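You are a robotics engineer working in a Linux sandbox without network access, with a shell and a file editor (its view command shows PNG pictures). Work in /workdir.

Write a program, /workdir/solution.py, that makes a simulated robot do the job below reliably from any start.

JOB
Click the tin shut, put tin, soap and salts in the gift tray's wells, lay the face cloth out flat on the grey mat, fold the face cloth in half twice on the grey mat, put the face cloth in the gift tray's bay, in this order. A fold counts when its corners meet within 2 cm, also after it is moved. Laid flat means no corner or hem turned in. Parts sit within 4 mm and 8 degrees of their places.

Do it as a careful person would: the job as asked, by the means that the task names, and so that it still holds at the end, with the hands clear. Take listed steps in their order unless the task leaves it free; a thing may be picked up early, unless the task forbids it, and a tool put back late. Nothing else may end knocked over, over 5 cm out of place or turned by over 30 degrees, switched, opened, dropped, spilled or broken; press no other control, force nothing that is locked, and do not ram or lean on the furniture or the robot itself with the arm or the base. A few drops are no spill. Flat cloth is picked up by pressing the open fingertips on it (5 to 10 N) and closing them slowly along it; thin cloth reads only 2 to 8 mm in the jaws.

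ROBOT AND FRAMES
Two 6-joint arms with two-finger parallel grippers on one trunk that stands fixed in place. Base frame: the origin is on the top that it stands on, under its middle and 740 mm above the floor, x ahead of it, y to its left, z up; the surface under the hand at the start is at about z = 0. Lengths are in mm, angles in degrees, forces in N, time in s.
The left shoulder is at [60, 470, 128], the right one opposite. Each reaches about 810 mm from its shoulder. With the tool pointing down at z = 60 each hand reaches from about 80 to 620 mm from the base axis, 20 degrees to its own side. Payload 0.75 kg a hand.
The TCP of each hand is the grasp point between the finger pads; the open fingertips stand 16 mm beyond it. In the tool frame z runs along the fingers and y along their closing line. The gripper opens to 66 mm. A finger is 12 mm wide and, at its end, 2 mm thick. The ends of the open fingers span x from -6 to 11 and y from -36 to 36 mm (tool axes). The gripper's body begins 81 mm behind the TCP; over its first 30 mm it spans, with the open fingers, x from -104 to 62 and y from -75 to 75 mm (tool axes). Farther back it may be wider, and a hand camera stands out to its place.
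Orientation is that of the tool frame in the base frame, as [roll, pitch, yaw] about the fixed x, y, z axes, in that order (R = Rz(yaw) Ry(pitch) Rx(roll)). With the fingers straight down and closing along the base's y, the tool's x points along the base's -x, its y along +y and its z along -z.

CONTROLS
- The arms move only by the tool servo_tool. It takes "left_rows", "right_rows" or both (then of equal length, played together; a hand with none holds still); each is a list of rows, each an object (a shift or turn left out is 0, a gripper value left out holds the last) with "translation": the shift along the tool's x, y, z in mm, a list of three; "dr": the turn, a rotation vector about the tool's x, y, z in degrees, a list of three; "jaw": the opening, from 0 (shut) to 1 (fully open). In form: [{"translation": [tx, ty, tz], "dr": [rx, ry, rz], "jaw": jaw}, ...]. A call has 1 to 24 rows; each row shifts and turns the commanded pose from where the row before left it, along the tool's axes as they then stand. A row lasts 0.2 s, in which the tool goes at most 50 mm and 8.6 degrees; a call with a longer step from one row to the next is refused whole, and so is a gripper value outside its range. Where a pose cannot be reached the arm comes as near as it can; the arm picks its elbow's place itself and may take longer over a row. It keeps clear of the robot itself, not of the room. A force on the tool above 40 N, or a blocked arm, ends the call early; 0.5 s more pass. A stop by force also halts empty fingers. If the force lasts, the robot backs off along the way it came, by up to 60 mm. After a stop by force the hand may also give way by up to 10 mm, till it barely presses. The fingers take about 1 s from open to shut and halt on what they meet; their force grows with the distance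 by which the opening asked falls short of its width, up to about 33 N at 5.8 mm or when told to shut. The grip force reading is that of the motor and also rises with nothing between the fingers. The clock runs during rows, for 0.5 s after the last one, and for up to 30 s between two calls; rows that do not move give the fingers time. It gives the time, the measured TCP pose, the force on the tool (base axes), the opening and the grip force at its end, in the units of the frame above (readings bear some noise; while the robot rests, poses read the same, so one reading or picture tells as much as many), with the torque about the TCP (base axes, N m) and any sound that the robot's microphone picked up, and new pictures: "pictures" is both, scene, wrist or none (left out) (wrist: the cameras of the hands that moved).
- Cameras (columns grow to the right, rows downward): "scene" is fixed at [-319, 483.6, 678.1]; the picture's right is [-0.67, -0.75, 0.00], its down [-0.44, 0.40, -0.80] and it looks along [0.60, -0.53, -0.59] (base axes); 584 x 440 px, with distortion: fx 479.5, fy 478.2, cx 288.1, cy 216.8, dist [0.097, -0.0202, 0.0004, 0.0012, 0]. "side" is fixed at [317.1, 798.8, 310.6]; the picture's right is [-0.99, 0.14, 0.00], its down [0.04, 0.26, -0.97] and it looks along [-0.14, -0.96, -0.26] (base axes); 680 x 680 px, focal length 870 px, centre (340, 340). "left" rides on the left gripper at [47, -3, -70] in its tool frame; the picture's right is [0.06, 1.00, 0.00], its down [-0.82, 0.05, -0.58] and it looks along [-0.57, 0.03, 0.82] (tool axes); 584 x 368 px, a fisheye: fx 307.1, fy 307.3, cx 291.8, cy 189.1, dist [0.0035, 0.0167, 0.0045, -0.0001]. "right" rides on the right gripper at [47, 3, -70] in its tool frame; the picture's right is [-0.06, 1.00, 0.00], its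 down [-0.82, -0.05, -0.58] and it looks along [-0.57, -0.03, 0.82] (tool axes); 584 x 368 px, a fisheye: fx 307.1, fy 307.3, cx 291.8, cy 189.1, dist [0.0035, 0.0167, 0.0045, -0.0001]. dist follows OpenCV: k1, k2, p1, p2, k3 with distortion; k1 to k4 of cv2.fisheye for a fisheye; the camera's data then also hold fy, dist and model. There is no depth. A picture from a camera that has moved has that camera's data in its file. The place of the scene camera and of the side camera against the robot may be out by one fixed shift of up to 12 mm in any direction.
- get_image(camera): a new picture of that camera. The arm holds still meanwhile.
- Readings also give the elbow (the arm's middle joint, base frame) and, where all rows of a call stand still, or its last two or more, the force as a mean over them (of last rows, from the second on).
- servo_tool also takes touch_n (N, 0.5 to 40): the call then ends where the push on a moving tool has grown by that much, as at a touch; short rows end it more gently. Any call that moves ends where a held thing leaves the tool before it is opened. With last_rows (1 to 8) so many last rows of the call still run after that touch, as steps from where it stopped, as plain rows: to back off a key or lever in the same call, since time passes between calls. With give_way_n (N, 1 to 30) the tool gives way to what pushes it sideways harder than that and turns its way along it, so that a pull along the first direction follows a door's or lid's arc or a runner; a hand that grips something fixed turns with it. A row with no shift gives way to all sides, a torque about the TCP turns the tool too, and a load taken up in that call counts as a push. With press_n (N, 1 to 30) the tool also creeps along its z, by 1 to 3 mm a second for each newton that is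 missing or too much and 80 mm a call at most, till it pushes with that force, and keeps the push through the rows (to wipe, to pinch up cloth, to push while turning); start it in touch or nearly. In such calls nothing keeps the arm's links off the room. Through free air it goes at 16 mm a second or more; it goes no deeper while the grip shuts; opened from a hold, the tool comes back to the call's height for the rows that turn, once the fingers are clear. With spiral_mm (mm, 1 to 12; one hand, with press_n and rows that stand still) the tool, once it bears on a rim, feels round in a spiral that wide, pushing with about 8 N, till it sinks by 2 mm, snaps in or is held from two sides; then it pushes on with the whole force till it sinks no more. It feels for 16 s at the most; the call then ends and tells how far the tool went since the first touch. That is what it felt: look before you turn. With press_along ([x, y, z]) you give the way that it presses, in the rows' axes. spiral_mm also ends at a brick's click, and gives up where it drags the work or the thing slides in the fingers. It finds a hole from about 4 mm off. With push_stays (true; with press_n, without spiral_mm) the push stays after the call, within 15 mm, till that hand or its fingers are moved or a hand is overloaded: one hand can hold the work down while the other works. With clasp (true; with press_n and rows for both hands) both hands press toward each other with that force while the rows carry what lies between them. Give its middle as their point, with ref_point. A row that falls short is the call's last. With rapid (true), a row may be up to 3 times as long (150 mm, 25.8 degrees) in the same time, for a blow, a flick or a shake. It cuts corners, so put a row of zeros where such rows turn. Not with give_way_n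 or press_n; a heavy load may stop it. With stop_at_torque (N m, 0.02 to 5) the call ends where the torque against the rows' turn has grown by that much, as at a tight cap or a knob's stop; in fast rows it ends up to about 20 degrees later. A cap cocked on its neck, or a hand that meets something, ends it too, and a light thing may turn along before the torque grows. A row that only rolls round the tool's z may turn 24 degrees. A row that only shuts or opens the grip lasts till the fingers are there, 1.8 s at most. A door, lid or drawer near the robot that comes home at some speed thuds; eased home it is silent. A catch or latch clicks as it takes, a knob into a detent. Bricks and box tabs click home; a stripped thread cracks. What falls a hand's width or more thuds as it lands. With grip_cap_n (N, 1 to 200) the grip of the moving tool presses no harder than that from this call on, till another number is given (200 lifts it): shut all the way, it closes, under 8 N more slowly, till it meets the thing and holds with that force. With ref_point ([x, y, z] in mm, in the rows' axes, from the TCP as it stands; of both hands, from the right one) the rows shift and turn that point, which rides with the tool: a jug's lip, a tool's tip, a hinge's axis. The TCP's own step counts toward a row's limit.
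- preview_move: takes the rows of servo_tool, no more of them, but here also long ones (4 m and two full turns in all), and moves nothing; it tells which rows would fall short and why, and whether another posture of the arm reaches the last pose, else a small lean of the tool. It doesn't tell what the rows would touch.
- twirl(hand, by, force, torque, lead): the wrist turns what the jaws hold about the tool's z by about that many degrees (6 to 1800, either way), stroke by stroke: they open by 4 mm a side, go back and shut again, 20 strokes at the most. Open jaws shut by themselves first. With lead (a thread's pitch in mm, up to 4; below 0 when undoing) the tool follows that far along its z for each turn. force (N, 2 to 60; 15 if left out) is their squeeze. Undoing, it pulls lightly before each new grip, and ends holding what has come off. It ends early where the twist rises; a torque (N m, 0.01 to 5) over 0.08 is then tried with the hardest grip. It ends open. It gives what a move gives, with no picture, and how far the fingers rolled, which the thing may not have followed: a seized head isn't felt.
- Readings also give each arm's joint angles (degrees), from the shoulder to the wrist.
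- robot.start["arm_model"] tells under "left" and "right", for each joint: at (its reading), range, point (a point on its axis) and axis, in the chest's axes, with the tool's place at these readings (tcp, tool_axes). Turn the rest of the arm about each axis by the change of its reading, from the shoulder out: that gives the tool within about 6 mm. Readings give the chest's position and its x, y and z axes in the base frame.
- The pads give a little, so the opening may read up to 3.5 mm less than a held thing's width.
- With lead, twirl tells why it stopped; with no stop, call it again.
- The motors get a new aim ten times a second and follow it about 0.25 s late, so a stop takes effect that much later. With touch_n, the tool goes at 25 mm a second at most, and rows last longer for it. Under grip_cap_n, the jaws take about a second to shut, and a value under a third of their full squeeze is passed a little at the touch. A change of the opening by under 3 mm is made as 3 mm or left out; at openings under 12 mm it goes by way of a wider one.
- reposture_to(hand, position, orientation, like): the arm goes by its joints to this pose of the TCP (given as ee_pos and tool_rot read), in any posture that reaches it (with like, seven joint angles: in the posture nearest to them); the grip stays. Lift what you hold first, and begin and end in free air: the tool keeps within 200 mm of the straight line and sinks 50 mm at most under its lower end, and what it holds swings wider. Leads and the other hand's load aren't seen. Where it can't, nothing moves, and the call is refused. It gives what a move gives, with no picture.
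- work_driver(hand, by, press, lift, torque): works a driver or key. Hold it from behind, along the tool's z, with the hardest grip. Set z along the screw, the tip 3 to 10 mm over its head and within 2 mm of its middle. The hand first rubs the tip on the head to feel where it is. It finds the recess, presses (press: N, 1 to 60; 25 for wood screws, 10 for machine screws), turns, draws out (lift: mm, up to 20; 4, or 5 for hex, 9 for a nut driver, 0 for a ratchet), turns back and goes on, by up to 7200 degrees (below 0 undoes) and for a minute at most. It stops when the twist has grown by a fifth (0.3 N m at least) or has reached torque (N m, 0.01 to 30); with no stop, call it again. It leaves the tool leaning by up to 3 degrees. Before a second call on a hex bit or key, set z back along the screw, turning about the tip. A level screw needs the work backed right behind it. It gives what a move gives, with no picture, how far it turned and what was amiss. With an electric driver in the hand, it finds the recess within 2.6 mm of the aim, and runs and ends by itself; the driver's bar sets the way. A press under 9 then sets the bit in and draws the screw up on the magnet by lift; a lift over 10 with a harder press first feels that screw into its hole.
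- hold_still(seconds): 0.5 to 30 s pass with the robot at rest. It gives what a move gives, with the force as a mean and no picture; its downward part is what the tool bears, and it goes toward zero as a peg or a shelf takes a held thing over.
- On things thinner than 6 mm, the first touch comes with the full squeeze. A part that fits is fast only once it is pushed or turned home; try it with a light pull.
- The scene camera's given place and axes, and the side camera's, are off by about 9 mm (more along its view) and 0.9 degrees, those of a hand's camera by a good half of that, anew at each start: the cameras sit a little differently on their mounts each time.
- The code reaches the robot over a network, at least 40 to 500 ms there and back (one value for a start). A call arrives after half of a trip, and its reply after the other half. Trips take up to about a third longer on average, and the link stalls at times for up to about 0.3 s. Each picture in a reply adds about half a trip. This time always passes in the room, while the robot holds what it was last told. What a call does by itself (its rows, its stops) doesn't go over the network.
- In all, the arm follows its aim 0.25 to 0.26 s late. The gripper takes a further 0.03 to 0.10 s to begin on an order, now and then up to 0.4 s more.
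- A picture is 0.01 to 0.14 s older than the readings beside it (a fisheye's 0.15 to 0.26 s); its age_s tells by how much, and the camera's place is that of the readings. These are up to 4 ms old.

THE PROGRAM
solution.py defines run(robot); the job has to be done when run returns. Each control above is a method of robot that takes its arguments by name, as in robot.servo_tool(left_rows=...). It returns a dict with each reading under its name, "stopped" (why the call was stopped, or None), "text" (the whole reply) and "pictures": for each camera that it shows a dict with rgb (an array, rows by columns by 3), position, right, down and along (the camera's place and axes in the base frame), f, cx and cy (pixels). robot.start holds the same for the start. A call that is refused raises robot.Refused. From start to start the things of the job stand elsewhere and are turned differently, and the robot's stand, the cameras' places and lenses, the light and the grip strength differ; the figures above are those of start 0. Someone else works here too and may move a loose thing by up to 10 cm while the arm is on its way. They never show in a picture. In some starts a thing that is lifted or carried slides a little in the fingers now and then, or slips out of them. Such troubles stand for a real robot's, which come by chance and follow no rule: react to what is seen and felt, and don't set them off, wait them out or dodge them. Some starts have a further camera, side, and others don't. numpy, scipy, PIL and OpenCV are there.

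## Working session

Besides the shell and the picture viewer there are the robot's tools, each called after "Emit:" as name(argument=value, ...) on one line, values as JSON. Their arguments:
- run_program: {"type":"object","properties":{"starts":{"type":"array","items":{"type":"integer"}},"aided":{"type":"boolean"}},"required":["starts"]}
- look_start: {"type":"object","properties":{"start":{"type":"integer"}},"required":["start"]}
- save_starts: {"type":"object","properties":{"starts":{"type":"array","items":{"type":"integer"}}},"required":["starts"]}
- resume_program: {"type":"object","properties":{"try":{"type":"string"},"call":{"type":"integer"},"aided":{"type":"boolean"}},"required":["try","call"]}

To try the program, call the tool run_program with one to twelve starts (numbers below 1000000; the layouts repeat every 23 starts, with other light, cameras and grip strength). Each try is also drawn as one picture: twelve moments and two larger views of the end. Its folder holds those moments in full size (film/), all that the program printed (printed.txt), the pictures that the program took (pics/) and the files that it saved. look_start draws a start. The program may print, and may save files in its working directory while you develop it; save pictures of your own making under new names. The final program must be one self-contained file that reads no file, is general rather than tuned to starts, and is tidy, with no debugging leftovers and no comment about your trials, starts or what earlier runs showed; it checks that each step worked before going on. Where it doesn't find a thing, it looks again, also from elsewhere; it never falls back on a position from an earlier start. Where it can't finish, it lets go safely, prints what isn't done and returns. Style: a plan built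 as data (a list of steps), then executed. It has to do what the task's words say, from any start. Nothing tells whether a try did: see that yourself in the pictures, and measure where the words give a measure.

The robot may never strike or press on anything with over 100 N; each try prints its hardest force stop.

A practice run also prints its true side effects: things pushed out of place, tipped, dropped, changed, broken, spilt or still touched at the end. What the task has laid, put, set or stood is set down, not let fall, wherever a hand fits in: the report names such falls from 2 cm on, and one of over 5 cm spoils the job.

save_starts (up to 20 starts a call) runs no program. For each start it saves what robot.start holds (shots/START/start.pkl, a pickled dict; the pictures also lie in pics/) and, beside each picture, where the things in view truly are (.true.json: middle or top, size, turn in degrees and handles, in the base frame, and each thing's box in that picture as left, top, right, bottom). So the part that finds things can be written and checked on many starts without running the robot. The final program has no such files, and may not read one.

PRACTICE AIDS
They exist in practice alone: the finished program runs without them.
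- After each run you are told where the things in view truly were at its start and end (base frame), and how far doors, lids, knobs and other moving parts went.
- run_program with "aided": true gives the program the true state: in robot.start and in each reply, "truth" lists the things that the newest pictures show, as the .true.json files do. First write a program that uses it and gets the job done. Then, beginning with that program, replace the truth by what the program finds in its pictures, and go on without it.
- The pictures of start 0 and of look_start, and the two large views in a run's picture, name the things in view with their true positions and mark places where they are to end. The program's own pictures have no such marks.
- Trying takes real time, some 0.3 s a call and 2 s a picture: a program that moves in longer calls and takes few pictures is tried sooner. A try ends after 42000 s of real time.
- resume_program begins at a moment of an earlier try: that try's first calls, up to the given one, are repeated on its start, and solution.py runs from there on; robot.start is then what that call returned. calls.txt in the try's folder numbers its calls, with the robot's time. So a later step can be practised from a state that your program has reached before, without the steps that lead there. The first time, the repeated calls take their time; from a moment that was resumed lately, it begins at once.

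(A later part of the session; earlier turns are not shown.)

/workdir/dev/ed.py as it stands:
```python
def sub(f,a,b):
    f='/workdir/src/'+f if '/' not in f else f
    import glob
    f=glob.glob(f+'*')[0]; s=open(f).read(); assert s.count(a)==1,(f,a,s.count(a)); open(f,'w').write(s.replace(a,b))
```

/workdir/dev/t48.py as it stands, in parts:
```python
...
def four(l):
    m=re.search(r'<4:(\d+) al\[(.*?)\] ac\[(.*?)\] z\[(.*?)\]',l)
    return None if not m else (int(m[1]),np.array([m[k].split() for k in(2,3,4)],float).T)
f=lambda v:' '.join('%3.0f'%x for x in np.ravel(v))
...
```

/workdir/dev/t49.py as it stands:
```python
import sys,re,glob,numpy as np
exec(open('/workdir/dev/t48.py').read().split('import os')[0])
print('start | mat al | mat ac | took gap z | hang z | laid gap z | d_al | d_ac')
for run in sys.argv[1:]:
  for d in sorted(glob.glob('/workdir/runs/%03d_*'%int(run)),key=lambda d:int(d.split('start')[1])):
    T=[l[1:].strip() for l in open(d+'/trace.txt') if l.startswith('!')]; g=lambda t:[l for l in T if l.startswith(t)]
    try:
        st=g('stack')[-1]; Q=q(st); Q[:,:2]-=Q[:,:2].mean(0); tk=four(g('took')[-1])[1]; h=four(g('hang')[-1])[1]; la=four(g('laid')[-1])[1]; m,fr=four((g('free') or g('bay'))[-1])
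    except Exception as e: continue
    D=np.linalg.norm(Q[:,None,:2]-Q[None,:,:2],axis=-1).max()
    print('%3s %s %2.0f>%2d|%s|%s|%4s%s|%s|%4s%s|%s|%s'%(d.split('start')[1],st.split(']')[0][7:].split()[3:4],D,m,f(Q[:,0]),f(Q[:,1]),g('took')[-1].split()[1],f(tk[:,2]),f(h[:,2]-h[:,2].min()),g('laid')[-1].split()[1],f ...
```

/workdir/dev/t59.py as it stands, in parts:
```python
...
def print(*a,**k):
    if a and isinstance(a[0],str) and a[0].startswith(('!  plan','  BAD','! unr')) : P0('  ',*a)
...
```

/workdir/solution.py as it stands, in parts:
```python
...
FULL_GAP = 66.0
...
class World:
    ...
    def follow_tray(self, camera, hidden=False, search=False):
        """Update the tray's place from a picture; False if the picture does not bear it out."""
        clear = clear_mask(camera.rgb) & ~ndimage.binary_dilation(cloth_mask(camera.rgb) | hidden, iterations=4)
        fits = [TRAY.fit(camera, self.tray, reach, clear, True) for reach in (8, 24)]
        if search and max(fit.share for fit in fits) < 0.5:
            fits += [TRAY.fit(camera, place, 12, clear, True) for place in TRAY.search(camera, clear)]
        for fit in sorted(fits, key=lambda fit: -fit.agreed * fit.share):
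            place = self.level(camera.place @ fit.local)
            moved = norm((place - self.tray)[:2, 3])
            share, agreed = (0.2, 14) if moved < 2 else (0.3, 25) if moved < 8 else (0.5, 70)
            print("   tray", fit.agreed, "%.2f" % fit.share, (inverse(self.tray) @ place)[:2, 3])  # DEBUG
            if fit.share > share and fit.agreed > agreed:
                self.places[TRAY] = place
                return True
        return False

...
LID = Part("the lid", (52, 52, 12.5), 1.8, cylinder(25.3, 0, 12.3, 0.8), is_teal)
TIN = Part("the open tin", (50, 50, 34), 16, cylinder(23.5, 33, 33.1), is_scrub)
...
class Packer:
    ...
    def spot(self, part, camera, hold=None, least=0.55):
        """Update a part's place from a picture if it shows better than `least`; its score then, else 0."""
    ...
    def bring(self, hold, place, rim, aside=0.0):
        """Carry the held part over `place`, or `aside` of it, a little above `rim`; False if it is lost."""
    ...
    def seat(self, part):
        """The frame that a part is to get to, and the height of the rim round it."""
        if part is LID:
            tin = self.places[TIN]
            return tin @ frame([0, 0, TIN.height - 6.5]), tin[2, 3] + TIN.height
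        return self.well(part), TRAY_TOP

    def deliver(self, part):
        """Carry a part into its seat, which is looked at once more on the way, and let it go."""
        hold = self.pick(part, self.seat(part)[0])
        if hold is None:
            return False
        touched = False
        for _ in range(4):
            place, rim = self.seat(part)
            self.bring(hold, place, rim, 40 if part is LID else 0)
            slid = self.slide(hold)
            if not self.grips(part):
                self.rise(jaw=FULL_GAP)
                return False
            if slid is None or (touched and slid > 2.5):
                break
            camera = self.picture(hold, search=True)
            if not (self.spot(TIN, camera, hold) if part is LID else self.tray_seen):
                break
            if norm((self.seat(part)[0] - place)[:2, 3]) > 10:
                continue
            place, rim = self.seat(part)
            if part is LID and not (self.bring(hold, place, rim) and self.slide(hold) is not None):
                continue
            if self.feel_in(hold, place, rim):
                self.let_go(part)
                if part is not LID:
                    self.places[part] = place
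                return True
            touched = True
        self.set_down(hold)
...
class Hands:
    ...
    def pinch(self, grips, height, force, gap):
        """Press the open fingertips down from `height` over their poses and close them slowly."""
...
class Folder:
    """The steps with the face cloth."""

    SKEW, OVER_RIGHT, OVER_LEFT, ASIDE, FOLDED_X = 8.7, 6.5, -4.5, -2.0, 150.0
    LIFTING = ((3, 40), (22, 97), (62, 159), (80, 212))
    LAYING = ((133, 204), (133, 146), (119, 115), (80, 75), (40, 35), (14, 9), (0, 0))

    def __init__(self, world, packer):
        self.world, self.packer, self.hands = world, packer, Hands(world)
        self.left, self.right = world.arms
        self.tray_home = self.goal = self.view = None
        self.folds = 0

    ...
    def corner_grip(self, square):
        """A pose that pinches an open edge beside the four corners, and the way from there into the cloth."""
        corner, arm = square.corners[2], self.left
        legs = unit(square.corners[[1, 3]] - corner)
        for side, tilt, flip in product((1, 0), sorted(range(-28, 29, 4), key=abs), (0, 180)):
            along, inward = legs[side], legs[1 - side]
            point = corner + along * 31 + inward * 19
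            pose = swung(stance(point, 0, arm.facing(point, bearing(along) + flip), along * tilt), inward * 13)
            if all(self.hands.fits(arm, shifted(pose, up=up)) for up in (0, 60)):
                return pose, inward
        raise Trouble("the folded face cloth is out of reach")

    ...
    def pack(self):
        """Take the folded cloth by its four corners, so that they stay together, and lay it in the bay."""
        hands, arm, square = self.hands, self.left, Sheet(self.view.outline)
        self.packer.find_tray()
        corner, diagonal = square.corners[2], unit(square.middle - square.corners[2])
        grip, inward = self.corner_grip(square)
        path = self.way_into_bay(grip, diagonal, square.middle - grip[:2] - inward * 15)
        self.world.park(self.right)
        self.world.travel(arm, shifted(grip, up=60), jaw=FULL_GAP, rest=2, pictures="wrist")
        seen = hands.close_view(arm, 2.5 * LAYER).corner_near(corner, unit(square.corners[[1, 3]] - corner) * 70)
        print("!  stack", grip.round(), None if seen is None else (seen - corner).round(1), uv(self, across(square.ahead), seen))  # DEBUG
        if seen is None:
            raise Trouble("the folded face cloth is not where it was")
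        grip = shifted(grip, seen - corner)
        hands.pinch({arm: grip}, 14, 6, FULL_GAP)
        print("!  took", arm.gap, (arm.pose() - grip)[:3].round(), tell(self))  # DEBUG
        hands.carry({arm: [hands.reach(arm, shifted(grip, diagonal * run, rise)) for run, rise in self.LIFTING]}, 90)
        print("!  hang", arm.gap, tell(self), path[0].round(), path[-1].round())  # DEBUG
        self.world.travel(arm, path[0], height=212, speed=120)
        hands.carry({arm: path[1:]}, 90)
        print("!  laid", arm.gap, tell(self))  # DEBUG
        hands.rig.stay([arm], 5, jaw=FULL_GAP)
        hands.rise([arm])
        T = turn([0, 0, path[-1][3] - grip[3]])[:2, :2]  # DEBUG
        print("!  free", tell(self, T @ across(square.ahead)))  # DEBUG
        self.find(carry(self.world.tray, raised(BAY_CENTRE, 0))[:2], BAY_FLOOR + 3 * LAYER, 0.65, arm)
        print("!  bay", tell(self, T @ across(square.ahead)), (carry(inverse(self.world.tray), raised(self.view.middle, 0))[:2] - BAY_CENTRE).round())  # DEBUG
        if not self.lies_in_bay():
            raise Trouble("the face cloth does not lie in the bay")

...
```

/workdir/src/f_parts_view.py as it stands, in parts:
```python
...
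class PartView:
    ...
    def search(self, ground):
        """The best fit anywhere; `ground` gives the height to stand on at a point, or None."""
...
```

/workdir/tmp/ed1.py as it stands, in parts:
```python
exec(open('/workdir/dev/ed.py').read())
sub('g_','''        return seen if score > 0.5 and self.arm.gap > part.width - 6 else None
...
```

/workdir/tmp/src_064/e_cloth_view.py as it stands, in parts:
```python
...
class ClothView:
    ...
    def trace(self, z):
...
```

```bash
cd /workdir; python3 - <<'E'
import glob
for s in (207,209,213,217):
    L=open('/workdir/runs/067_start%d/trace.txt'%s).read().split('\n')
    for i,l in enumerate(L):
        if l.startswith('!  back'):
            print(s,l[:14]); 
            for m in L[i-9:i]:
                if m.startswith('#') or m.startswith('   at'): print('    ',m[:90])
E
```

```text
207 !  back 33 <4:
     #209 t539.6 w1281 L [314.3 153.1  66. ] F[1. 1. 4.] g0.0/20  
     #210 t540.7 w1284 L [312.5 153.   54. ] F[ 0. -0.  3.] g0.0/19  
     #211 t541.9 w1290 L [312.9 152.3  48.3] F[0. 0. 4.] g0.0/19  
     #212 t543.8 w1298 L [317.9 118.1  49.5] F[-5.  6.  1.] g0.0/20  
        at 32.50803272627269 3.5 33.66278747677933 [-5.   6.2  0.8]
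     #213 t545.2 w1300 L [317.4 117.2  94.7] F[ 1. -0. -4.] g0.0/19  
     #214 get_image side
     #215 get_image side
207 !  back press 
     #239 t607.9 w1497 L [315.6 150.3 126.3] F[-4.  4.  0.] g0.0/21  
     #240 t609.0 w1499 L [313.7 151.7  76.2] F[-0. -1.  3.] g0.0/20  
     #241 t610.0 w1500 L [313.2 150.2  63.5] F[ 0. -1.  3.] g0.0/20  
     #242 t611.0 w1502 L [313.  150.5  55. ] F[-0. -1.  3.] g0.0/21  
     #243 t614.0 w1510 L [320.2 120.4  44.7] F[ 4. -4. -0.] g0.0/21  
     #244 t615.3 w1512 L [319.6 121.2  89.4] F[ 1. -1. -5.] g0.0/20  
     #245 get_image side
     #246 get_image side
207 !  back 29 <4:
     #271 t677.5 w1714 L [303.5 168.2  66.4] F[-0. -0.  4.] g0.0/20  
     #272 t679.1 w1718 L [303.9 167.7  51.3] F[ 1. -0.  3.] g0.0/20  
     #273 t680.3 w1725 L [303.2 167.3  45. ] F[0. 0. 4.] g0.0/20  
     #274 t682.2 w1734 L [303.5 132.2  44.5] F[-4.  6.  0.] g0.0/21  
        at 29.192698938140136 3.9 28.66027089508715 [-4.3  6.4  0.4]
     #275 t683.6 w1736 L [302.5 133.1  91.4] F[ 1. -1. -5.] g0.0/20  
     #276 get_image side
     #277 get_image side
209 !  back 33 <4:
     #198 t452.5 w1125 L [357.4 181.1  63.5] F[ 0. -1.  4.] g0.0/18  
     #199 t453.6 w1127 L [356.  181.   51.8] F[ 1. -1.  2.] g0.0/18  
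     #200 t454.7 w1130 L [356.5 181.3  46.4] F[ 1. -2.  3.] g0.0/18  
     #201 t456.6 w1137 L [388.  167.8  46.5] F[-6.  6. -0.] g0.0/19  
        at 32.74777275639641 2.9 32.98752296599036 [-6.4  6.  -0.4]
     #202 t457.9 w1139 L [389.6 166.6  93.9] F[ 1. -1. -4.] g0.0/19  
     #203 get_image side
     #204 get_image side
209 !  back press 
     #228 t513.6 w1312 L [333.7 174.5 124.7] F[-6.  7. -2.] g0.0/18  
     #229 t514.7 w1314 L [334.  172.6  76.8] F[ 1. -1.  4.] g0.0/18  
     #230 t515.6 w1315 L [333.9 172.6  60.2] F[ 1. -1.  3.] g0.0/18  
     #231 t516.4 w1316 L [333.3 172.2  53. ] F[ 1. -2.  4.] g0.0/18  
     #232 t519.3 w1324 L [356.4 148.3  41.5] F[-5.  7. -0.] g0.0/18  
     #233 t520.6 w1326 L [356.9 149.1  88.1] F[ 1. -1. -5.] g0.0/18  
     #234 get_image side
     #235 get_image side
209 !  back 29 <4:
     #261 t580.2 w1502 L [347.1 167.3  64. ] F[ 2. -2.  3.] g0.0/19  
     #262 t581.5 w1506 L [347.1 166.4  48.4] F[ 1. -1.  3.] g0.0/19  
     #263 t582.6 w1511 L [346.2 166.5  42.1] F[ 1. -2.  4.] g0.0/18  
     #264 t584.5 w1521 L [365.1 137.4  40.4] F[-5.  6. -1.] g0.0/19  
        at 28.449851723668978 3.5 26.98960494110775 [-4.7  6.3 -0.6]
     #265 t585.8 w1526 L [364.9 136.7  89.3] F[-0.  0. -6.] g0.0/19  
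     #266 get_image side
     #267 get_image side
213 !  back 29 <4:
     #209 t521.8 w1237 L [271.3 200.8  63.7] F[ 0. -0.  3.] g0.0/21  
     #210 t523.2 w1240 L [271.3 200.5  47.8] F[ 1. -0.  3.] g0.0/20  
     #211 t524.5 w1246 L [269.6 201.   42.1] F[ 1. -0.  4.] g0.0/21  
     #212 t526.5 w1255 L [296.6 178.8  40. ] F[-5.  4. -1.] g0.0/20  
        at 28.699542081699484 3.9 27.03669274655724 [-5.2  4.5 -0.6]
     #213 t527.9 w1257 L [297.8 179.7  91.4] F[ 0. -1. -5.] g0.0/20  
     #214 get_image side
     #215 get_image side
213 !  back 33 <4:
     #241 t590.5 w1467 L [259.3 209.3  63.4] F[ 0. -1.  3.] g0.0/20  
     #242 t591.8 w1470 L [259.4 209.5  53.4] F[-0. -0.  3.] g0.0/21  
     #243 t593.0 w1474 L [259.5 209.2  46.7] F[ 1. -1.  4.] g0.0/20  
     #244 t595.0 w1482 L [284.1 184.4  46.1] F[-5.  5. -0.] g0.0/20  
        at 33.19535776065318 3.7 32.925156606300774 [-4.9  5.2 -0.2]
     #245 t596.4 w1484 L [284.2 186.3  95.3] F[ 0. -2. -6.] g0.0/21  
     #246 get_image side
     #247 get_image side
213 !  back press 
     #271 t656.0 w1660 L [274.6 187.4 123.6] F[-3.  5. -2.] g0.0/23  
     #272 t657.2 w1662 L [273.6 189.   75.9] F[ 1. -1.  3.] g0.0/23  
     #273 t658.2 w1663 L [272.9 187.6  60.8] F[ 0. -1.  3.] g0.0/23  
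     #274 t659.2 w1666 L [272.5 185.7  50.5] F[1. 0. 4.] g0.0/23  
     #275 t662.2 w1680 L [294.6 159.1  42.7] F[-5.  6.  1.] g0.0/23  
     #276 t663.7 w1685 L [295.  159.8  90.3] F[ 0. -2. -4.] g0.0/22  
     #277 get_image side
     #278 get_image side
217 !  back 29 <4:
     #195 t482.3 w1160 L [292.9 111.9  65.9] F[ 0. -0.  4.] g0.0/18  
     #196 t483.8 w1163 L [291.7 113.8  50. ] F[ 1. -2.  3.] g0.0/18  
     #197 t485.0 w1169 L [291.7 113.8  44.7] F[ 1. -1.  4.] g0.0/18  
     #198 t487.0 w1177 L [308.1  83.6  45. ] F[-4.  8. -1.] g0.0/18  
        at 28.58274091039928 3.6 28.850821462755995 [-3.5  8.  -0.8]
     #199 t488.5 w1179 L [308.9  83.8  89.8] F[-0. -0. -5.] g0.0/18  
     #200 get_image side
     #201 get_image side
217 !  back 33 <4:
     #227 t553.6 w1382 L [300.1 118.8  64.3] F[ 2. -2.  3.] g0.0/18  
     #228 t554.8 w1385 L [301.  118.   56.1] F[ 1. -1.  3.] g0.0/18  
     #229 t556.1 w1391 L [300.8 117.9  48.9] F[ 0. -1.  3.] g0.0/18  
     #230 t558.1 w1398 L [320.8  87.5  48.5] F[-6.  8. -0.] g0.0/18  
        at 32.775325028637596 3.2 32.34160835070742 [-5.8  8.5 -0.3]
     #231 t559.6 w1400 L [321.2  88.5  94.4] F[-0.  0. -5.] g0.0/19  
     #232 get_image side
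     #233 get_image side
217 !  back press 
     #257 t619.8 w1614 L [274.6 123.1  76.5] F[-4.  6.  0.] g0.0/18  
     #258 t620.9 w1615 L [275.2 121.7  65.2] F[ 0. -1.  4.] g0.0/17  
     #259 t621.9 w1617 L [274.4 123.5  55.2] F[-1. -1.  3.] g0.0/18  
     #260 t625.0 w1629 L [291.9  93.9  45.7] F[-5.  8.  0.] g0.0/18  
     #261 t626.4 w1631 L [291.3  95.1  88. ] F[ 0.  0. -5.] g0.0/18  
     #262 get_image side
     #263 get_image side
```

```bash
cd /workdir; python3 dev/t49.py 51 65 66 67; cat src/b_rig.py; ls sim; python3 -c "import mujoco; print(mujoco.__version__)"
```

```text
start | mat al | mat ac | took gap z | hang z | laid gap z | d_al | d_ac
 74 ['-88.'] 24>22|-12  -3  11   3|  5  -2   0  -3|13.7 47  37  19  13| 36  24   1   0|12.6 61  50  30  26|  2  -0   1  -2|  0   0   0   0
 75 ['-94.'] 11>19| -3  -2   6  -2|  1   1   3  -4|10.0 52  44  29  19| 35  25   9   0| 8.8 66  57  43  31| -4   2  -2   5| -7  -6  -3  15
 88 ['-92.'] 23>23|  0  -1   8  -7|  1  -3   9  -8|15.2 47  31  28  17| 23  10   6   0|12.8 60  43  40  30|  4   2  -1  -5| -0  -0  -1   3
 93 ['-90.'] 28>25|  2   6   6 -14|  5  -1   8 -11| 9.6 37  34  20  22| 18  12   0  11| 8.4 48  46  30  34|  4   0  -2  -2|  1  -5  -2   6
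 94 ['-89.'] 30>25| -9  15  -8   1| -8  10  -8   7|11.4 43  25  11  39| 31   6   0  24|10.1 57  36  23  51|  1  -3   1   3| -1  -4   3   1
 99 ['-89.'] 27>17| -4   8   2  -6|  7   8  -1 -15| 8.8 34  31  29  24|  9   2   1   0| 8.5 47  43  42  37|  2  -0  -2  -2|  1  -6  -3   9
101 ['-87.'] 33>40|  1   2   6  -8| 13   5   0 -19| 9.2 25  26  23  27|  8   6   0  14| 8.5 36  34  32  37|  2   1  -1  -4|  4  -1  -1  -1
104 ['-90.'] 18>20| -8  -1   8   1| -1  -4   7  -2|10.7 51  26  29  15| 32   8   7   0| 9.0 63  39  42  23|  3   0  -3   0| -1  -5  -6  13
106 ['-91.'] 16>25| -6   5   5  -5|  4  -1   5  -7|14.3 50  27  15  14| 36  10   0   5| 9.2 67  47  35  31|  4  -0   1  -3|-10  -7  -4  20
107 ['-91.'] 25>23|  2   7   5 -14|  9   1   1 -10|11.3 36  37  30  18| 12   9   2   0| 9.3 49  48  40  31|  2  -2  -3   2|  0  -2  -2   2
109 ['81.'] 19>14|  5  -0 -10   6|  1   4  -8   3| 9.9 43  31   9  49| 23  13   0  30| 9.1 59  46  24  64| -2   1   2  -2| -5  -2  12  -5
161 ['-90.'] 14>19| -8   6   4  -0|  3   1   2  -7| 9.2 44  43  29  15| 29  20  10   0| 8.6 59  59  42  30|  6   2  -0  -8| -7  -6   1  12
164 ['-89.'] 14>13| -9   5   5  -0|  2   1   3  -7| 9.6 47  44  32  15| 31  23  13   0| 8.6 61  59  47  30|  2   1   0  -4| -2  -2  -1   5
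165 ['-90.'] 19>18| -8   1   7   0| -2   0   8  -6|12.8 50  43  31  15| 37  25  11   0|11.2 63  57  41  27|  2   2  -1  -3| -0  -2   2   2
166 ['-88.'] 33>28|-15   8   7   0| 14   8  -8 -15|10.4 25  35  40  19| 10  17  20   0| 8.6 38  48  53  27|  4   0   0  -4| -3  -4  -3  11
167 ['-87.'] 21>22| -6  -3  11  -1| 11  -5   4  -9|11.5 34  44  33  18| 15  26   8   0|10.5 47  58  46  31|  1  -1   1  -2|  2  -4  -1   2
169 ['-92.'] 26>22|-15   9   4   1| 12   2  -4  -8| 9.4 34  41  34  19| 18  18  12   0| 8.5 48  55  48  33|  4  -0  -1  -2| -6  -6  -2  14
171 ['-93.'] 16>15|-10   6   5  -1|  2   1   5  -7| 9.9 49  44  31  16| 31  21   9   0| 8.7 65  59  46  32|  3   1   1  -5| -5  -4  -6  14
174 ['-91.'] 20>16| -4   3   5  -5| 10  -2   3 -10| 9.4 36  41  27  19| 14  16   4   0| 8.4 49  54  41  32|  3  -0  -0  -2| -2  -6  -2  10
175 ['-95.'] 17>14| -4   7   3  -5|  6   4  -2  -8|11.6 40  40  37  11| 27  22  19   0| 9.9 53  53  47  23| -1   0   0   0| -6  -2   2   4
178 ['-92.'] 14>21| -7   5   4  -1|  2   0   6  -8|10.1 47  44  32  15| 31  23  12   0| 8.8 62  59  43  27|  6   3   1 -10| -6  -6   2  10
180 ['-92.'] 16>13| -7   4   5  -3|  8   0   0  -8|11.9 35  39  31  16| 19  17  11   0| 9.3 48  51  42  25|  3   2  -0  -4| -4  -2  -0   6
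163 ['-93.'] 37>33|-15   8   6   2| 18   7 -11 -15|14.2 23  34  27  10| 15  21  12   0|12.0 37  48  42  24|  5   0   1  -7| -1  -0  -0   1
185 ['-91.'] 23>21| -0  10  -2  -8|  8   4  -4 -10| 9.5 35  33  32  19| 11   5   8   0| 8.4 47  44  46  33|  0  -0   0  -2| -2   0  -4   6
189 ['-91.'] 18>22| -3   9  -1  -5|  6   3  -1  -8| 9.4 38  41  35  22| 15  13  11   0| 8.4 53  54  50  36|  2   3   0  -5| -5  -2  -4  11
190 ['-88.'] 26>13| -3   5   4  -5|  9   9  -2 -15|11.8 35  33  30  17| 14   8   6   0| 9.7 48  46  42  30|  3   0  -1  -3| -1 -10  -2  12
191 ['-90.'] 34>22|-18   7   8   2| 10  12  -3 -18|10.2 37  29  31  22| 14   3   3   0| 8.6 49  41  42  28|  9  -0   2 -10|-10  -6   6   9
192 ['-91.'] 23>26| -4   7   2  -4|  2  10  -1 -10|11.2 43  33  32  18| 24  12  11   0| 9.1 55  44  42  19|  5   4   1 -10| -1  -7  -1   8
194 ['-93.'] 13>16| -4   5   3  -4|  4   2   1  -8|12.0 43  43  38   8| 32  29  24   0|11.2 59  59  54  21|  1   1   1  -2| -0   1   2  -1
195 ['-91.'] 18>17|-10   6   3   2|  3   6   2 -11|13.7 37  36  34  16| 20  13  11   0|11.2 54  52  47  32|  3   0   1  -5|  0  -2   1   0
197 ['-91.'] 19>24| -7   8   2  -2|  6   4   2 -12| 8.8 34  33  28  17| 15   8   6   0| 8.1 47  45  41  29|  7   3  -2  -9|  6  -2  -8   6
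200 ['-91.'] 20>17|-11   8   3  -1|  7   6  -2 -10|10.4 38  36  33  18| 20  15  12   0| 8.3 51  51  47  32|  1  -1   1  -0| -8  -8  -2  17
202 ['-95.'] 17>18| -1   7   1  -7|  8  -1   0  -8|13.0 38  41  31  17| 19  19  11   0|11.0 53  55  46  32|  3   1   0  -3| -4   1  -0   4
207 ['-90.'] 16>15| -7   6   4  -3|  7   2  -0  -8|12.8 35  37  33   9| 22  20  17   0|10.3 50  52  47  24|  1   1   0  -2|  0  -2  -2   3
208 ['-88.'] 16>25| -6   4   6  -4|  2  -3   7  -6|10.1 48  44  32  16| 29  20  10   0| 8.6 60  57  41  28|  9   2  -1 -10|  5  -2   0  -4
209 ['-93.'] 23>19|-14   7   6   2| 10  -0  -2  -7|11.7 37  28  26  10| 27  15  13   0| 9.2 51  43  40  22|  5   1   2  -8| -6  -4  -2  11
210 ['-92.'] 18>24| -9   9  -1   0|  0   1   1  -3| 9.6 50  30  15  13| 34  10   0   0| 8.7 62  40  26  24|  6   2   1  -7| -8  -4  -3  15
211 ['-92.'] 17>24| -6   9   0  -3| -6   2  10  -6|10.7 51  38  22  17| 30  14   2   0| 8.1 65  53  35  30|  3   1   0  -4| -7  -8  -2  17
212 ['-88.'] 19>16|-12   6   5   0|  3  -2   1  -2|10.6 49  46  31  19| 32  27   8   0| 7.8 59  57  38  24|  4   2  -1  -3| -7  -3   4   6
213 ['-98.'] 15>24| -5   7   4  -6|  4   2  -1  -6|12.3 46  47  18   3| 35  28   4   0|11.3 59  58  28  15|  6   2  -3  -6|  8  -1  -4  -2
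214 ['-91.'] 16>16| -8   4   6  -1|  1  -1   7  -7|11.5 47  47  35   8| 37  31  18   0|10.8 60  59  46  20|  2   0   0  -3|  0  -3   0   2
216 ['-90.'] 18>19| -7   1   5   0| -3  -3  10  -4|12.5 49  19  27  12| 33   2   8   0|10.9 61  28  37  22|  6   1  -0  -5|  5  -1  -1  -4
217 ['-90.'] 14>14| -8   2   6  -1|  0  -2   4  -2|15.9 50  44  29  15| 33  21   6   0|14.4 65  57  39  30|  3   4  -0  -6| -0  -0   2  -0
219 ['-99.'] 18>20| -5   7   4  -6|  2   4   2  -9|11.2 43  35  27  18| 22  12   4   0| 9.5 55  46  37  30|  4   2  -2  -5| -3  -5  -1  10


# ---------------------------------------------------------------- motion

class Rig:
    """Both arms, moved along paths of true poses."""

    def __init__(self, robot):
        self.robot = robot
        self.left, self.right = Arm("left", robot.start), Arm("right", robot.start)
        self.reply = robot.start
        self.snaps = 0

    def call(self, name, **arguments):
        self.reply = getattr(self.robot, name)(**arguments)
        for arm in (self.left, self.right):
            arm.update(self.reply)
        self.snaps += any("snap" in line or "click" in line
                          for line in self.reply["text"].splitlines() if line.startswith("heard"))
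        return self.reply

    def move(self, paths, speed=160.0, rest=1, jaw=None, **options):
        """Play `paths` (arm: list of poses, of equal length) together; True if not stopped."""
        tracks = {arm: [] for arm in paths}
        last = {arm: arm.goal for arm in paths}
        for poses in zip(*paths.values()):
            steps = [pose - last[arm] for arm, pose in zip(paths, poses)]
            count = max(1, *(math.ceil(max(norm(step[:3]) / (0.2 * speed), norm(step[3:]) / 7.0) - 1e-6)
                             for step in steps))
            for arm, step in zip(paths, steps):
                tracks[arm] += [last[arm] + step * (k + 1) / count for k in range(count)]
                last[arm] = tracks[arm][-1]
        return self.play({arm: track + track[-1:] * rest for arm, track in tracks.items()}, jaw, **options)

    def go(self, arm, *poses, **options):
        return self.move({arm: poses}, **options)

    def lower(self, arm, pose, heights, **options):
        """Come down on a pose by steps; each step mends what the joints' friction left of the last."""
        return all(self.go(arm, shifted(pose, up=height), speed=60, **options) for height in heights)

    def stay(self, arms, count=1, jaw=None, **options):
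        """Rows that stand still: to work the jaws, to press, or for a picture."""
        return self.play({arm: [None] * count for arm in arms}, jaw, **options)

    def play(self, tracks, jaw=None, pictures=None, **options):
        length = len(next(iter(tracks.values())))
        for first in range(0, length, 24):
            arguments = dict(options)
            if pictures and first + 24 >= length:
                arguments["pictures"] = pictures
            for arm, track in tracks.items():
                gaps = jaw.get(arm) if isinstance(jaw, dict) else jaw
                gaps = list(gaps) if np.ndim(gaps) else [gaps]
                gaps = (gaps + gaps[-1:] * length)[first:first + 24]
                arguments[arm.side + "_rows"] = self.rows(arm, track[first:first + 24], gaps)
            reply = self.call("servo_tool", **arguments)
            stopped = reply["stopped"] or ("out of reach" in reply["text"]
                                           and any(norm((arm.pose() - arm.goal)[:3]) > 15 for arm in tracks))
            if stopped or "press_n" in options:
                for arm in tracks:
                    arm.goal = arm.pose()
            if stopped:
                return False
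        return True

    @staticmethod
    def rows(arm, track, gaps):
        """Rows that take the arm through true poses (None stands still), leading each joint by its lag."""
        joints, _ = arm.solve(arm.read, arm.joints)
        joints = joints - 0.4 * np.clip(joints - arm.aimed, -0.2, 0.2)
        rows, command = [], arm.tool(joints + arm.drift * JOINT_LAG)
        for pose, gap in zip(track, gaps):
            shift = spin = np.zeros(3)
            if pose is not None:
                wanted = arm.solve(tool_frame(pose), joints + arm.offsets)[0] - arm.offsets
                arm.drift = np.clip(arm.drift + (wanted - joints) / 0.12, -1, 1)
                joints, arm.aimed, arm.goal = wanted, wanted, pose
                step = inverse(command) @ arm.tool(joints + arm.drift * JOINT_LAG)
                shift, spin = (part * min(1.0, most / (norm(part) + 1e-9))
                               for part, most in ((step[:3, 3], 49.5), (turn_of(step[:3, :3]), 8.5)))
                command = command @ nudge(np.r_[shift, spin])
            rows.append({"translation": shift.tolist(), "dr": spin.tolist()})
            if gap is not None:
                rows[-1]["jaw"] = float(np.clip(gap / FULL_GAP, 0, 1))
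        return rows
MUJOCO_LOG.TXT
a1.py
a2.py
a3.py
a4.py
rep.py
3.10.0
```

```bash
cd /workdir
cat > dev/t67.py <<'E'
import sys,re,glob,numpy as np
exec(open('/workdir/dev/t48.py').read().split('import os')[0])
rows=[]
for run in sys.argv[1:]:
  for d in sorted(glob.glob('/workdir/runs/%03d_*'%int(run)),key=lambda d:int(d.split('start')[1])):
    T=[l[1:].strip() for l in open(d+'/trace.txt') if l.startswith('!')]; k=0
    for i,l in enumerate(T):
        if l.startswith('op '):
            k+=1
            try: a,t,la,fr=[four(x)[1] for x in T[i:i+4]]
            except Exception: rows.append((l.split()[1],'%s %d lost %s'%(d.split('start')[1],k,T[i+1][:20]))); continue
            rows.append((l.split()[1],'%s %d|%s|%4s %s %s|%4s|%s|%s'%(d.split('start')[1],k,f(a[:,1]),T[i+1].split()[1],re.search(r'\[(.*?)\]',T[i+1])[1].ljust(14),f(t[:,2]),T[i+2].split()[1],f(fr[:,0]-a[:,0]),f(fr[:,1]-a[:,1]))))
for n,r in sorted(rows): print(n.ljust(8),r)
E
python3 dev/t67.py 64
```

```text
base     141 5| -8  -6   8   6|12.6  4. -2. 10.     22  17  19   3|10.4|  5  -1  -2  -1| -1   2   2  -2
base     145 2| -5  -4   7   2|11.3  8. -1. 10.     50  27  25   8|10.1|  5   0   1  -6|  1   0   0  -2
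base     148 5|-12  -7  11   8|11.0  7. -3. 11.     49  17  19  18| 9.1|  5   1  -3  -3|  1  -1   0   0
base     149 3|-15  -4  12   7| 9.2 10. -2. 10.     21  14  13   7| 7.3| 12  13  15 -39|  6   4  11 -21
base     150 1| -2   2   3  -4| 9.8  7. -2. 12.     50  47  30  16| 8.6|  6   0  -1  -7| -6  -2   3   7
base     151 1|  0  -5  10  -5|11.3 11. -5. 10.     49  19  31   5|10.5|  3   1  -1  -2| -5  -1   3   4
far      142 1| -6  -4  15  -5|10.8  -7. -15.   8.  24  11   9   5|10.6|  6   8  15 -29|-17 -17  -9  42
far      147 2| -5  -4   1   8|11.2 -4. -9. 12.     24  14   8   3|11.0|  1   0   2  -2|  0   1   0  -1
far      151 4|-14 -12  14  12|12.5 -10.  -9.  14.  14   3   9   3|11.7|  4   5  -1  -8|  4   5  -3  -5
force12  140 1| 38 -11 -10 -17|15.1 13. -6. 12.      8  18  15  26|12.3|  2   2 -12   7| -6  -1   7   1
force12  141 2| -1  -1   4  -2|12.2  10. -11.   9.  50  46  31   8|10.4|  3  -1   3  -3| -3  -1   4   0
force12  144 3| -4  -6   6   4|14.3 12. -5.  7.     51  33  33   5|11.9|  1  -3  -1   4| -3  -1   2   2
force12  147 5| -8  -5   4  10|11.0  13. -14.  10.  34  14  14  12| 9.9|  2   1  -1  -3|  3  -1  -3  -1
force12  148 2| -1  -4  10  -4|12.9  9. -5.  8.     49  30  34  18|11.4|  3   1  -1  -2| -3  -2  -2   6
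force3   141 3| -2  -4   7  -1|14.1  6. -0. 11.     52  27  29  10|10.7|  3   1  -3   0| -5   0   1   5
force3   144 4| -6  -7   7   6|12.2  7. -1.  9.     52  18  31   7|10.8|  4  -1  -2  -1| -3  -1   3   1
force3   148 3| -4  -6   8   2|12.9 10. -0. 10.     57  36  39  23|11.4| -1  -1  -1   2| -1   0   4  -4
force3   149 1| -5   1   8  -3| 9.0  9. -2. 12.     52  43  26  24| 8.4| -4   0   2   3| -4  -7   0   9
inset21  144 1|  1  -3   6  -5|10.1  9. -6.  7.     48  40  29  17| 9.4|  5   2  -2  -4| -6  -4   1  10
inset21  147 3| -5  -3   1   7| 9.5  9. -1. 11.     48  43  13   5| 8.6|  6   2  -4  -4| -1   2   0   0
inset21  151 5|-10  -7  10   7|12.1  7. -0. 10.     29  12  20  17| 9.4|  2   0  -2   1| -1  -4   3   2
inset42  141 4| -6  -5   7   5|12.9  6. -3. 10.     40  18  19   8|11.8|  2   0   0  -2| -3  -1   2   0
inset42  144 5| -9  -8   9   7|10.8  8. -3.  9.     34  19  21  11| 9.1|  5   6   0 -13|-10  -9   0  20
inset42  145 1|  2   0   4  -5|10.9  4. -2. 10.     51  43  28  12|10.5|  6   4  -1  -8| -7  -1   3   5
inset42  148 4| -5  -6  12  -1|11.0 11. -2. 10.     52  26  30  21| 9.5|  5   3  -4  -4| -7   0   1   6
inset42  149 2|-16  -4  11   9|12.1 12. -0. 10.     33  27  17   5| 8.8|  3   1  -4  -1| -2   1   1  -1
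low      141 1|  7  -1   3 -10|10.0  7. -1. 12.     37  37  24  18| 8.9|  1   1  -2   0|-10   2   2   7
low      144 2| -4  -8   5   7|10.5 10. -2.  8.     51  33  30   7| 9.8|  1   2  -2  -3|  0   2   1  -3
low      147 4| -7  -4   2   9|11.9  8. -1. 11.     52  21  14   9|11.0|  1  -2   3  -2| -1  -1   2   0
low      148 1|  0  -3  10  -6|11.8 11. -7.  8.     45  44  30  11|11.0|  1   1   0   0| -2  -1   1   1
pin      138 2| -6   2   4   0| 8.8  24. -12.  12.  52  40  26  20| 8.1|  3  -1   2  -4| -5   3   0   2
pin      145 4| -8  -6   8   6| 8.6  23. -16.  10.  49  11  20  17| 8.2| -2  -1  -3   6| -3  -5   3   6
pin      147 1|  1   1   3  -6| 8.8  16. -10.  10.  49  42  27  19| 8.4|  5   0  -1  -3| -8  -3  -2  13
pin      150 3|-11   1   8   3| 8.6  22. -12.  10.  48  34  18   3| 8.0|  2  -3  -1   1| -5  -1   2   2
pin      151 3| -9  -7  10   6| 9.4 22. -8. 11.     42  21  23  16| 9.0|  1   1  -4   2| -6  -5   4   6
pin      154 2| -4   3   7  -5|12.5  21. -14.  12.  51  37  25  13|10.8|  0  -1  -3   5| -3   0  -5   7
swing22  138 1| -2   4   3  -5| 8.8  3. -3. 10.     33  22  16  16| 7.9|  3  -1  -1  -1| -5   1   0   4
swing22  145 3| -4  -5   7   1| 9.4  6. -2.  8.     38   8  14  11| 8.2|  1   1   1  -3| -3   0   1   3
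swing22  150 2| -7  -2   6   4| 9.2  4. -2. 10.     43  35  19  16| 8.0| -1   3  -1   0| -5   4   2  -2
swing22  151 2| -5  -6  12  -1| 9.0 10. -1. 11.     43  22  17  18| 8.6|  1   0   0   0| -4  -1  -2   7
swing22  154 1|  0   1   5  -6|10.1  3. -2.  9.     33  19  10  11| 8.4|  9   2   0 -12| -4   4   3  -3
```

```bash
cd /workdir; cat dev/t66.py; cat dev/e28.py; cat dev/build.sh; cat dev/snap.py
```

```text
import sys,re,glob,numpy as np
exec(open('/workdir/dev/t48.py').read().split('import os')[0])
from scipy.optimize import minimize
B=np.array([[1,-1,0,0],[0,0,1,-1],[.5,.5,-.5,-.5],[.25]*4]); Bi=np.linalg.inv(B)
M=[];D=[]
for run in (51,64,65,66):
  for d in sorted(glob.glob('/workdir/runs/%03d_*'%int(run))):
    T=[l[1:].strip() for l in open(d+'/trace.txt') if l.startswith('!')]; g=lambda t:[l for l in T if l.startswith(t)]
    if not g('wiped') or not four(g('wiped')[0]): continue
    m,Q=four(g('wiped')[0]); a=(B@Q[:,:2])[:3]
    if m>45: continue
    out=a[0,0]<=-19 or a[2,1]>=17 and run>=65
    if run>=65 and g('free') and not out: D.append((B@four(g('free')[0])[1][:,:2])[:3]-a)
    if not out: M.append((run,a))
D=np.array(D); R=np.array([r for r,_ in M]); M=np.array([a for _,a in M])
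print('pack',len(D),D.mean(0).ravel(),D.std(0).ravel()); print(np.corrcoef(D.reshape(-1,6).T).round(2))
for r in (51,64,65,66): print(r,(R==r).sum(),M[R==r].mean(0).ravel(),M[R==r].std(0).ravel())
Mc=np.concatenate([M[R==r]-M[R==r].mean(0) for r in (64,65,66)]); base=M[R>=65].mean(0)
rng=np.random.default_rng(0); n=20000
def gen(X,sc=1): return rng.multivariate_normal(np.zeros(6),np.cov(X.reshape(-1,6).T),n).reshape(-1,3,2)*sc
def spread(S,edge=False):
    P=np.einsum('ij,njk->nik',Bi[:,:3],S); d=np.linalg.norm(P[:,:,None]-P[:,None],axis=-1)
    return d[:,[0,1,2,3],[1,2,3,0]].max(1) if edge else d.max((1,2))
def study(name,A,Dn,dm):
    def S(x): return A+base+np.array([[x[0],x[1]],[x[0],x[2]],[x[3],x[4]]])
    soft=lambda v:1/(1+np.exp((v-20)/.5))
    f=lambda x:-(soft(spread(S(x)))*soft(spread(S(x)+dm+Dn))).mean()+1e-3*(x[1]-x[2])**2/10
    r=minimize(f,np.zeros(5),method='Powell',options=dict(xtol=.2,ftol=1e-3)); s=S(r.x)
    print('%-22s now %.2f best %.2f mat %.2f bay %.2f edge %.2f'%(name,-f(np.zeros(5)),-r.fun,(spread(s)<=20).mean(),(spread(s+dm+Dn)<=20).mean(),((spread(s,1)<=20)&(spread(s+dm+Dn,1)<=20)).mean()),s.mean(0).ravel())
A=gen(Mc); Dn=gen(D); dm=D.mean(0); print('mat sd',A.std(0).ravel())
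study('as is',A,Dn,dm)
sc=lambda **k:np.array([[k.get('a',1),k.get('b',1)],[k.get('c',1),k.get('d',1)],[k.get('p',1),k.get('t',1)]])
study('t .7',A*sc(t=.7),Dn,dm); study('p .6',A*sc(p=.6),Dn,dm); study('p,t .5',A*sc(p=.5,t=.5),Dn,dm)
study('splits .6',A*sc(a=.6,b=.6,c=.6,d=.6),Dn,dm)
study('pack half',A,Dn*.5,dm*.5); study('pack none',A,Dn*0,dm*0); study('all',A*sc(p=.6,t=.7,a=.7,b=.7,c=.7,d=.7),Dn*.5,dm*.5)

_plan=plan
def plan(W):
    steps=_plan(W); F=steps[6].action.__self__; n=variant(); print('! V',n,*VARY(n)); out=[]
    for k,name in ((6,'lay_flat'),(7,'fold_once'),(8,'fold_twice'),(9,'pack')):
        def wrapped(k=k,f=getattr(F,name)):
            snap(F,str(k)); print('! step',f.__name__[:3],'%.0f'%W.rig.reply['time_s']) if k==6 else 0; f()
        setattr(F,name,wrapped); steps[k]=steps[k]._replace(action=wrapped)
    return steps
VARY=lambda n:()
ECHO=0
#!/bin/bash
# usage: build.sh [experiment file]   (with logging wrapper)
cd /workdir
if [ -n "$1" ]; then cat src/[a-y]_*.py dev/cals.py "$@" dev/logwrap.py > solution.py; else cat src/[a-z]_*.py dev/logwrap.py > solution.py; fi
python3 -c "import ast;ast.parse(open('solution.py').read())"

def snap(F,tag):
    import pickle
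    W,P=F.world,F.packer; names={TRAY:'TRAY',MAT:'MAT',LID:'LID',TIN:'TIN',SHUT_TIN:'SHUT_TIN',SOAP:'SOAP',SALTS:'SALTS'}
    pickle.dump(dict(n=W.rig.robot.n,arms=[a.__dict__ for a in W.arms],W={names[k]:v for k,v in W.places.items()},P={names[k]:v for k,v in P.places.items()},
        seated=[names[k] for k in P.seated],F={k:v for k,v in F.__dict__.items() if v is None or isinstance(v,(np.ndarray,float,int))},
        view=None if F.view is None else {k:v for k,v in F.view.__dict__.items() if k!='camera'}),open('snap_%s.pkl'%tag,'wb'))
    print('   snap',tag,W.rig.robot.n)
def restore(robot,run,s,tag):
    import pickle
    d=pickle.load(open('/workdir/runs/%03d_start%d/snap_%s.pkl'%(run,s,tag),'rb')); rig=Rig.__new__(Rig); rig.robot,rig.reply,rig.snaps=robot,robot.start,0
    rig.left,rig.right=Arm.__new__(Arm),Arm.__new__(Arm)
    for a,x in zip((rig.left,rig.right),d['arms']): a.__dict__=x; a.update(robot.start)
    W=World(rig); g=globals(); W.places={g[k]:v for k,v in d['W'].items()}; P=Packer(W); P.places={g[k]:v for k,v in d['P'].items()}; P.seated={g[k] for k in d['seated']}
    F=Folder(W,P); F.__dict__.update(d['F'])
    if d['view']: F.view=ClothView.__new__(ClothView); F.view.__dict__=d['view']
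    return F
```

```bash
cd /workdir; cp -r src tmp/src_067; python3 - <<'E'
exec(open('/workdir/dev/ed.py').read())
sub('g_','''        touched = False
        for _ in range(4):
            place, rim = self.seat(part)
            self.bring(hold, place, rim, 40 if part is LID else 0)
''','''        touched, aside = False, 40 if part is LID else 0
        for _ in range(5):
            place, rim = self.seat(part)
            self.bring(hold, place, rim, aside)
''')
sub('g_','''            if not (self.spot(TIN, camera, hold) if part is LID else self.tray_seen):
                break
''','''            if not (self.spot(TIN, camera, hold) if part is LID else self.tray_seen):
                if aside:
                    break
                aside = 40
                continue
''')
sub('g_','if part is LID and not (self.bring(hold, place, rim)','if aside and not (self.bring(hold, place, rim)')
sub('d_','(0.2, 14) if moved < 2 else (0.3, 25) if moved < 8','(0.2, 14) if moved < 2 else (0.28, 20) if moved < 8')
sub('i_','point = corner + along * 31 + inward * 19','point = corner + along * 31 + inward * self.BITE')
sub('i_','hands.pinch({arm: grip}, 14, 6, FULL_GAP)','hands.pinch({arm: grip}, 14, self.PRESS, FULL_GAP)')
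sub('i_','    LIFTING = (','    BITE, PRESS = 19, 13\n    LIFTING = (')
E
cat > dev/e30.py <<'E'

def VARY(n):
    Folder.BITE,Folder.PRESS=((19,13),(23,13))[n%2]
    return Folder.BITE,Folder.PRESS
E
: > tmp/count.txt; dev/build.sh dev/tell.py dev/w.py dev/snap.py src/z_plan.py dev/e28.py dev/e30.py; grep -n "def VARY\|^VARY" solution.py; sed -n 1,60p dev/logwrap.py
```

```text
2267:VARY=lambda n:()
2270:def VARY(n):


import pickle as _pickle, time as _time
np.set_printoptions(suppress=True, linewidth=200, precision=1)
class _Log:
    def __init__(s, robot):
        s._r = robot; s.start = robot.start; s.Refused = robot.Refused; s.n = 0
        s.f = open('log.pkl', 'wb'); s.t0 = _time.time(); s.note(dict(name='start', kw={}, out=robot.start))
    def note(s, rec):
        _pickle.dump(rec, s.f); s.f.flush()
    def __getattr__(s, name):
        def call(**kw):
            out = getattr(s._r, name)(**kw); s.n += 1; s._last = out
            s.note(dict(name=name, kw=kw, out=out, wall=_time.time() - s.t0))
            if name != 'preview_move' and 'time_s' in out:
                line = '#%d t%.1f w%.0f' % (s.n, out['time_s'], _time.time() - s.t0)
                for h in ('left', 'right'):
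                    if h + '_rows' in kw:
                        line += ' %s %s F%s g%.1f/%.0f' % (h[0].upper(), np.array(out[h + '_ee_pos']), np.array(out[h + '_ft_force']).round(0), out[h + '_finger_gap'], out[h + '_grasp_force'])
                extra = [l for l in out['text'].split('\n') if l and not l.startswith(('time_s', 'left_', 'right_', 'chest', 'left joints', 'right joints'))]
                print(line, list(out.get('pictures') or {}) or '', ' | '.join(extra)[:260], flush=True)
            else:
                print('#%d' % s.n, name, kw.get('camera', ''), flush=True)
            return out
        return call
def truth(reply, name):
    return next((t for t in reply.get('truth', []) if t['name'] == name), None)
_run = run
def run(robot):
    import sys, traceback
    real = sys.stdout; sys.stdout = open('trace.txt', 'w', buffering=1); log = _Log(robot)
    try:
        return _run(log)
    except BaseException:
        traceback.print_exc(file=sys.stdout); raise
    finally:
        sys.stdout.close(); sys.stdout = real
        print('wall %.0f s' % (_time.time() - log.t0), '|', ' / '.join(l.strip() for l in open('trace.txt') if l.startswith('!'))[:int(globals().get("ECHO",1500))])
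```

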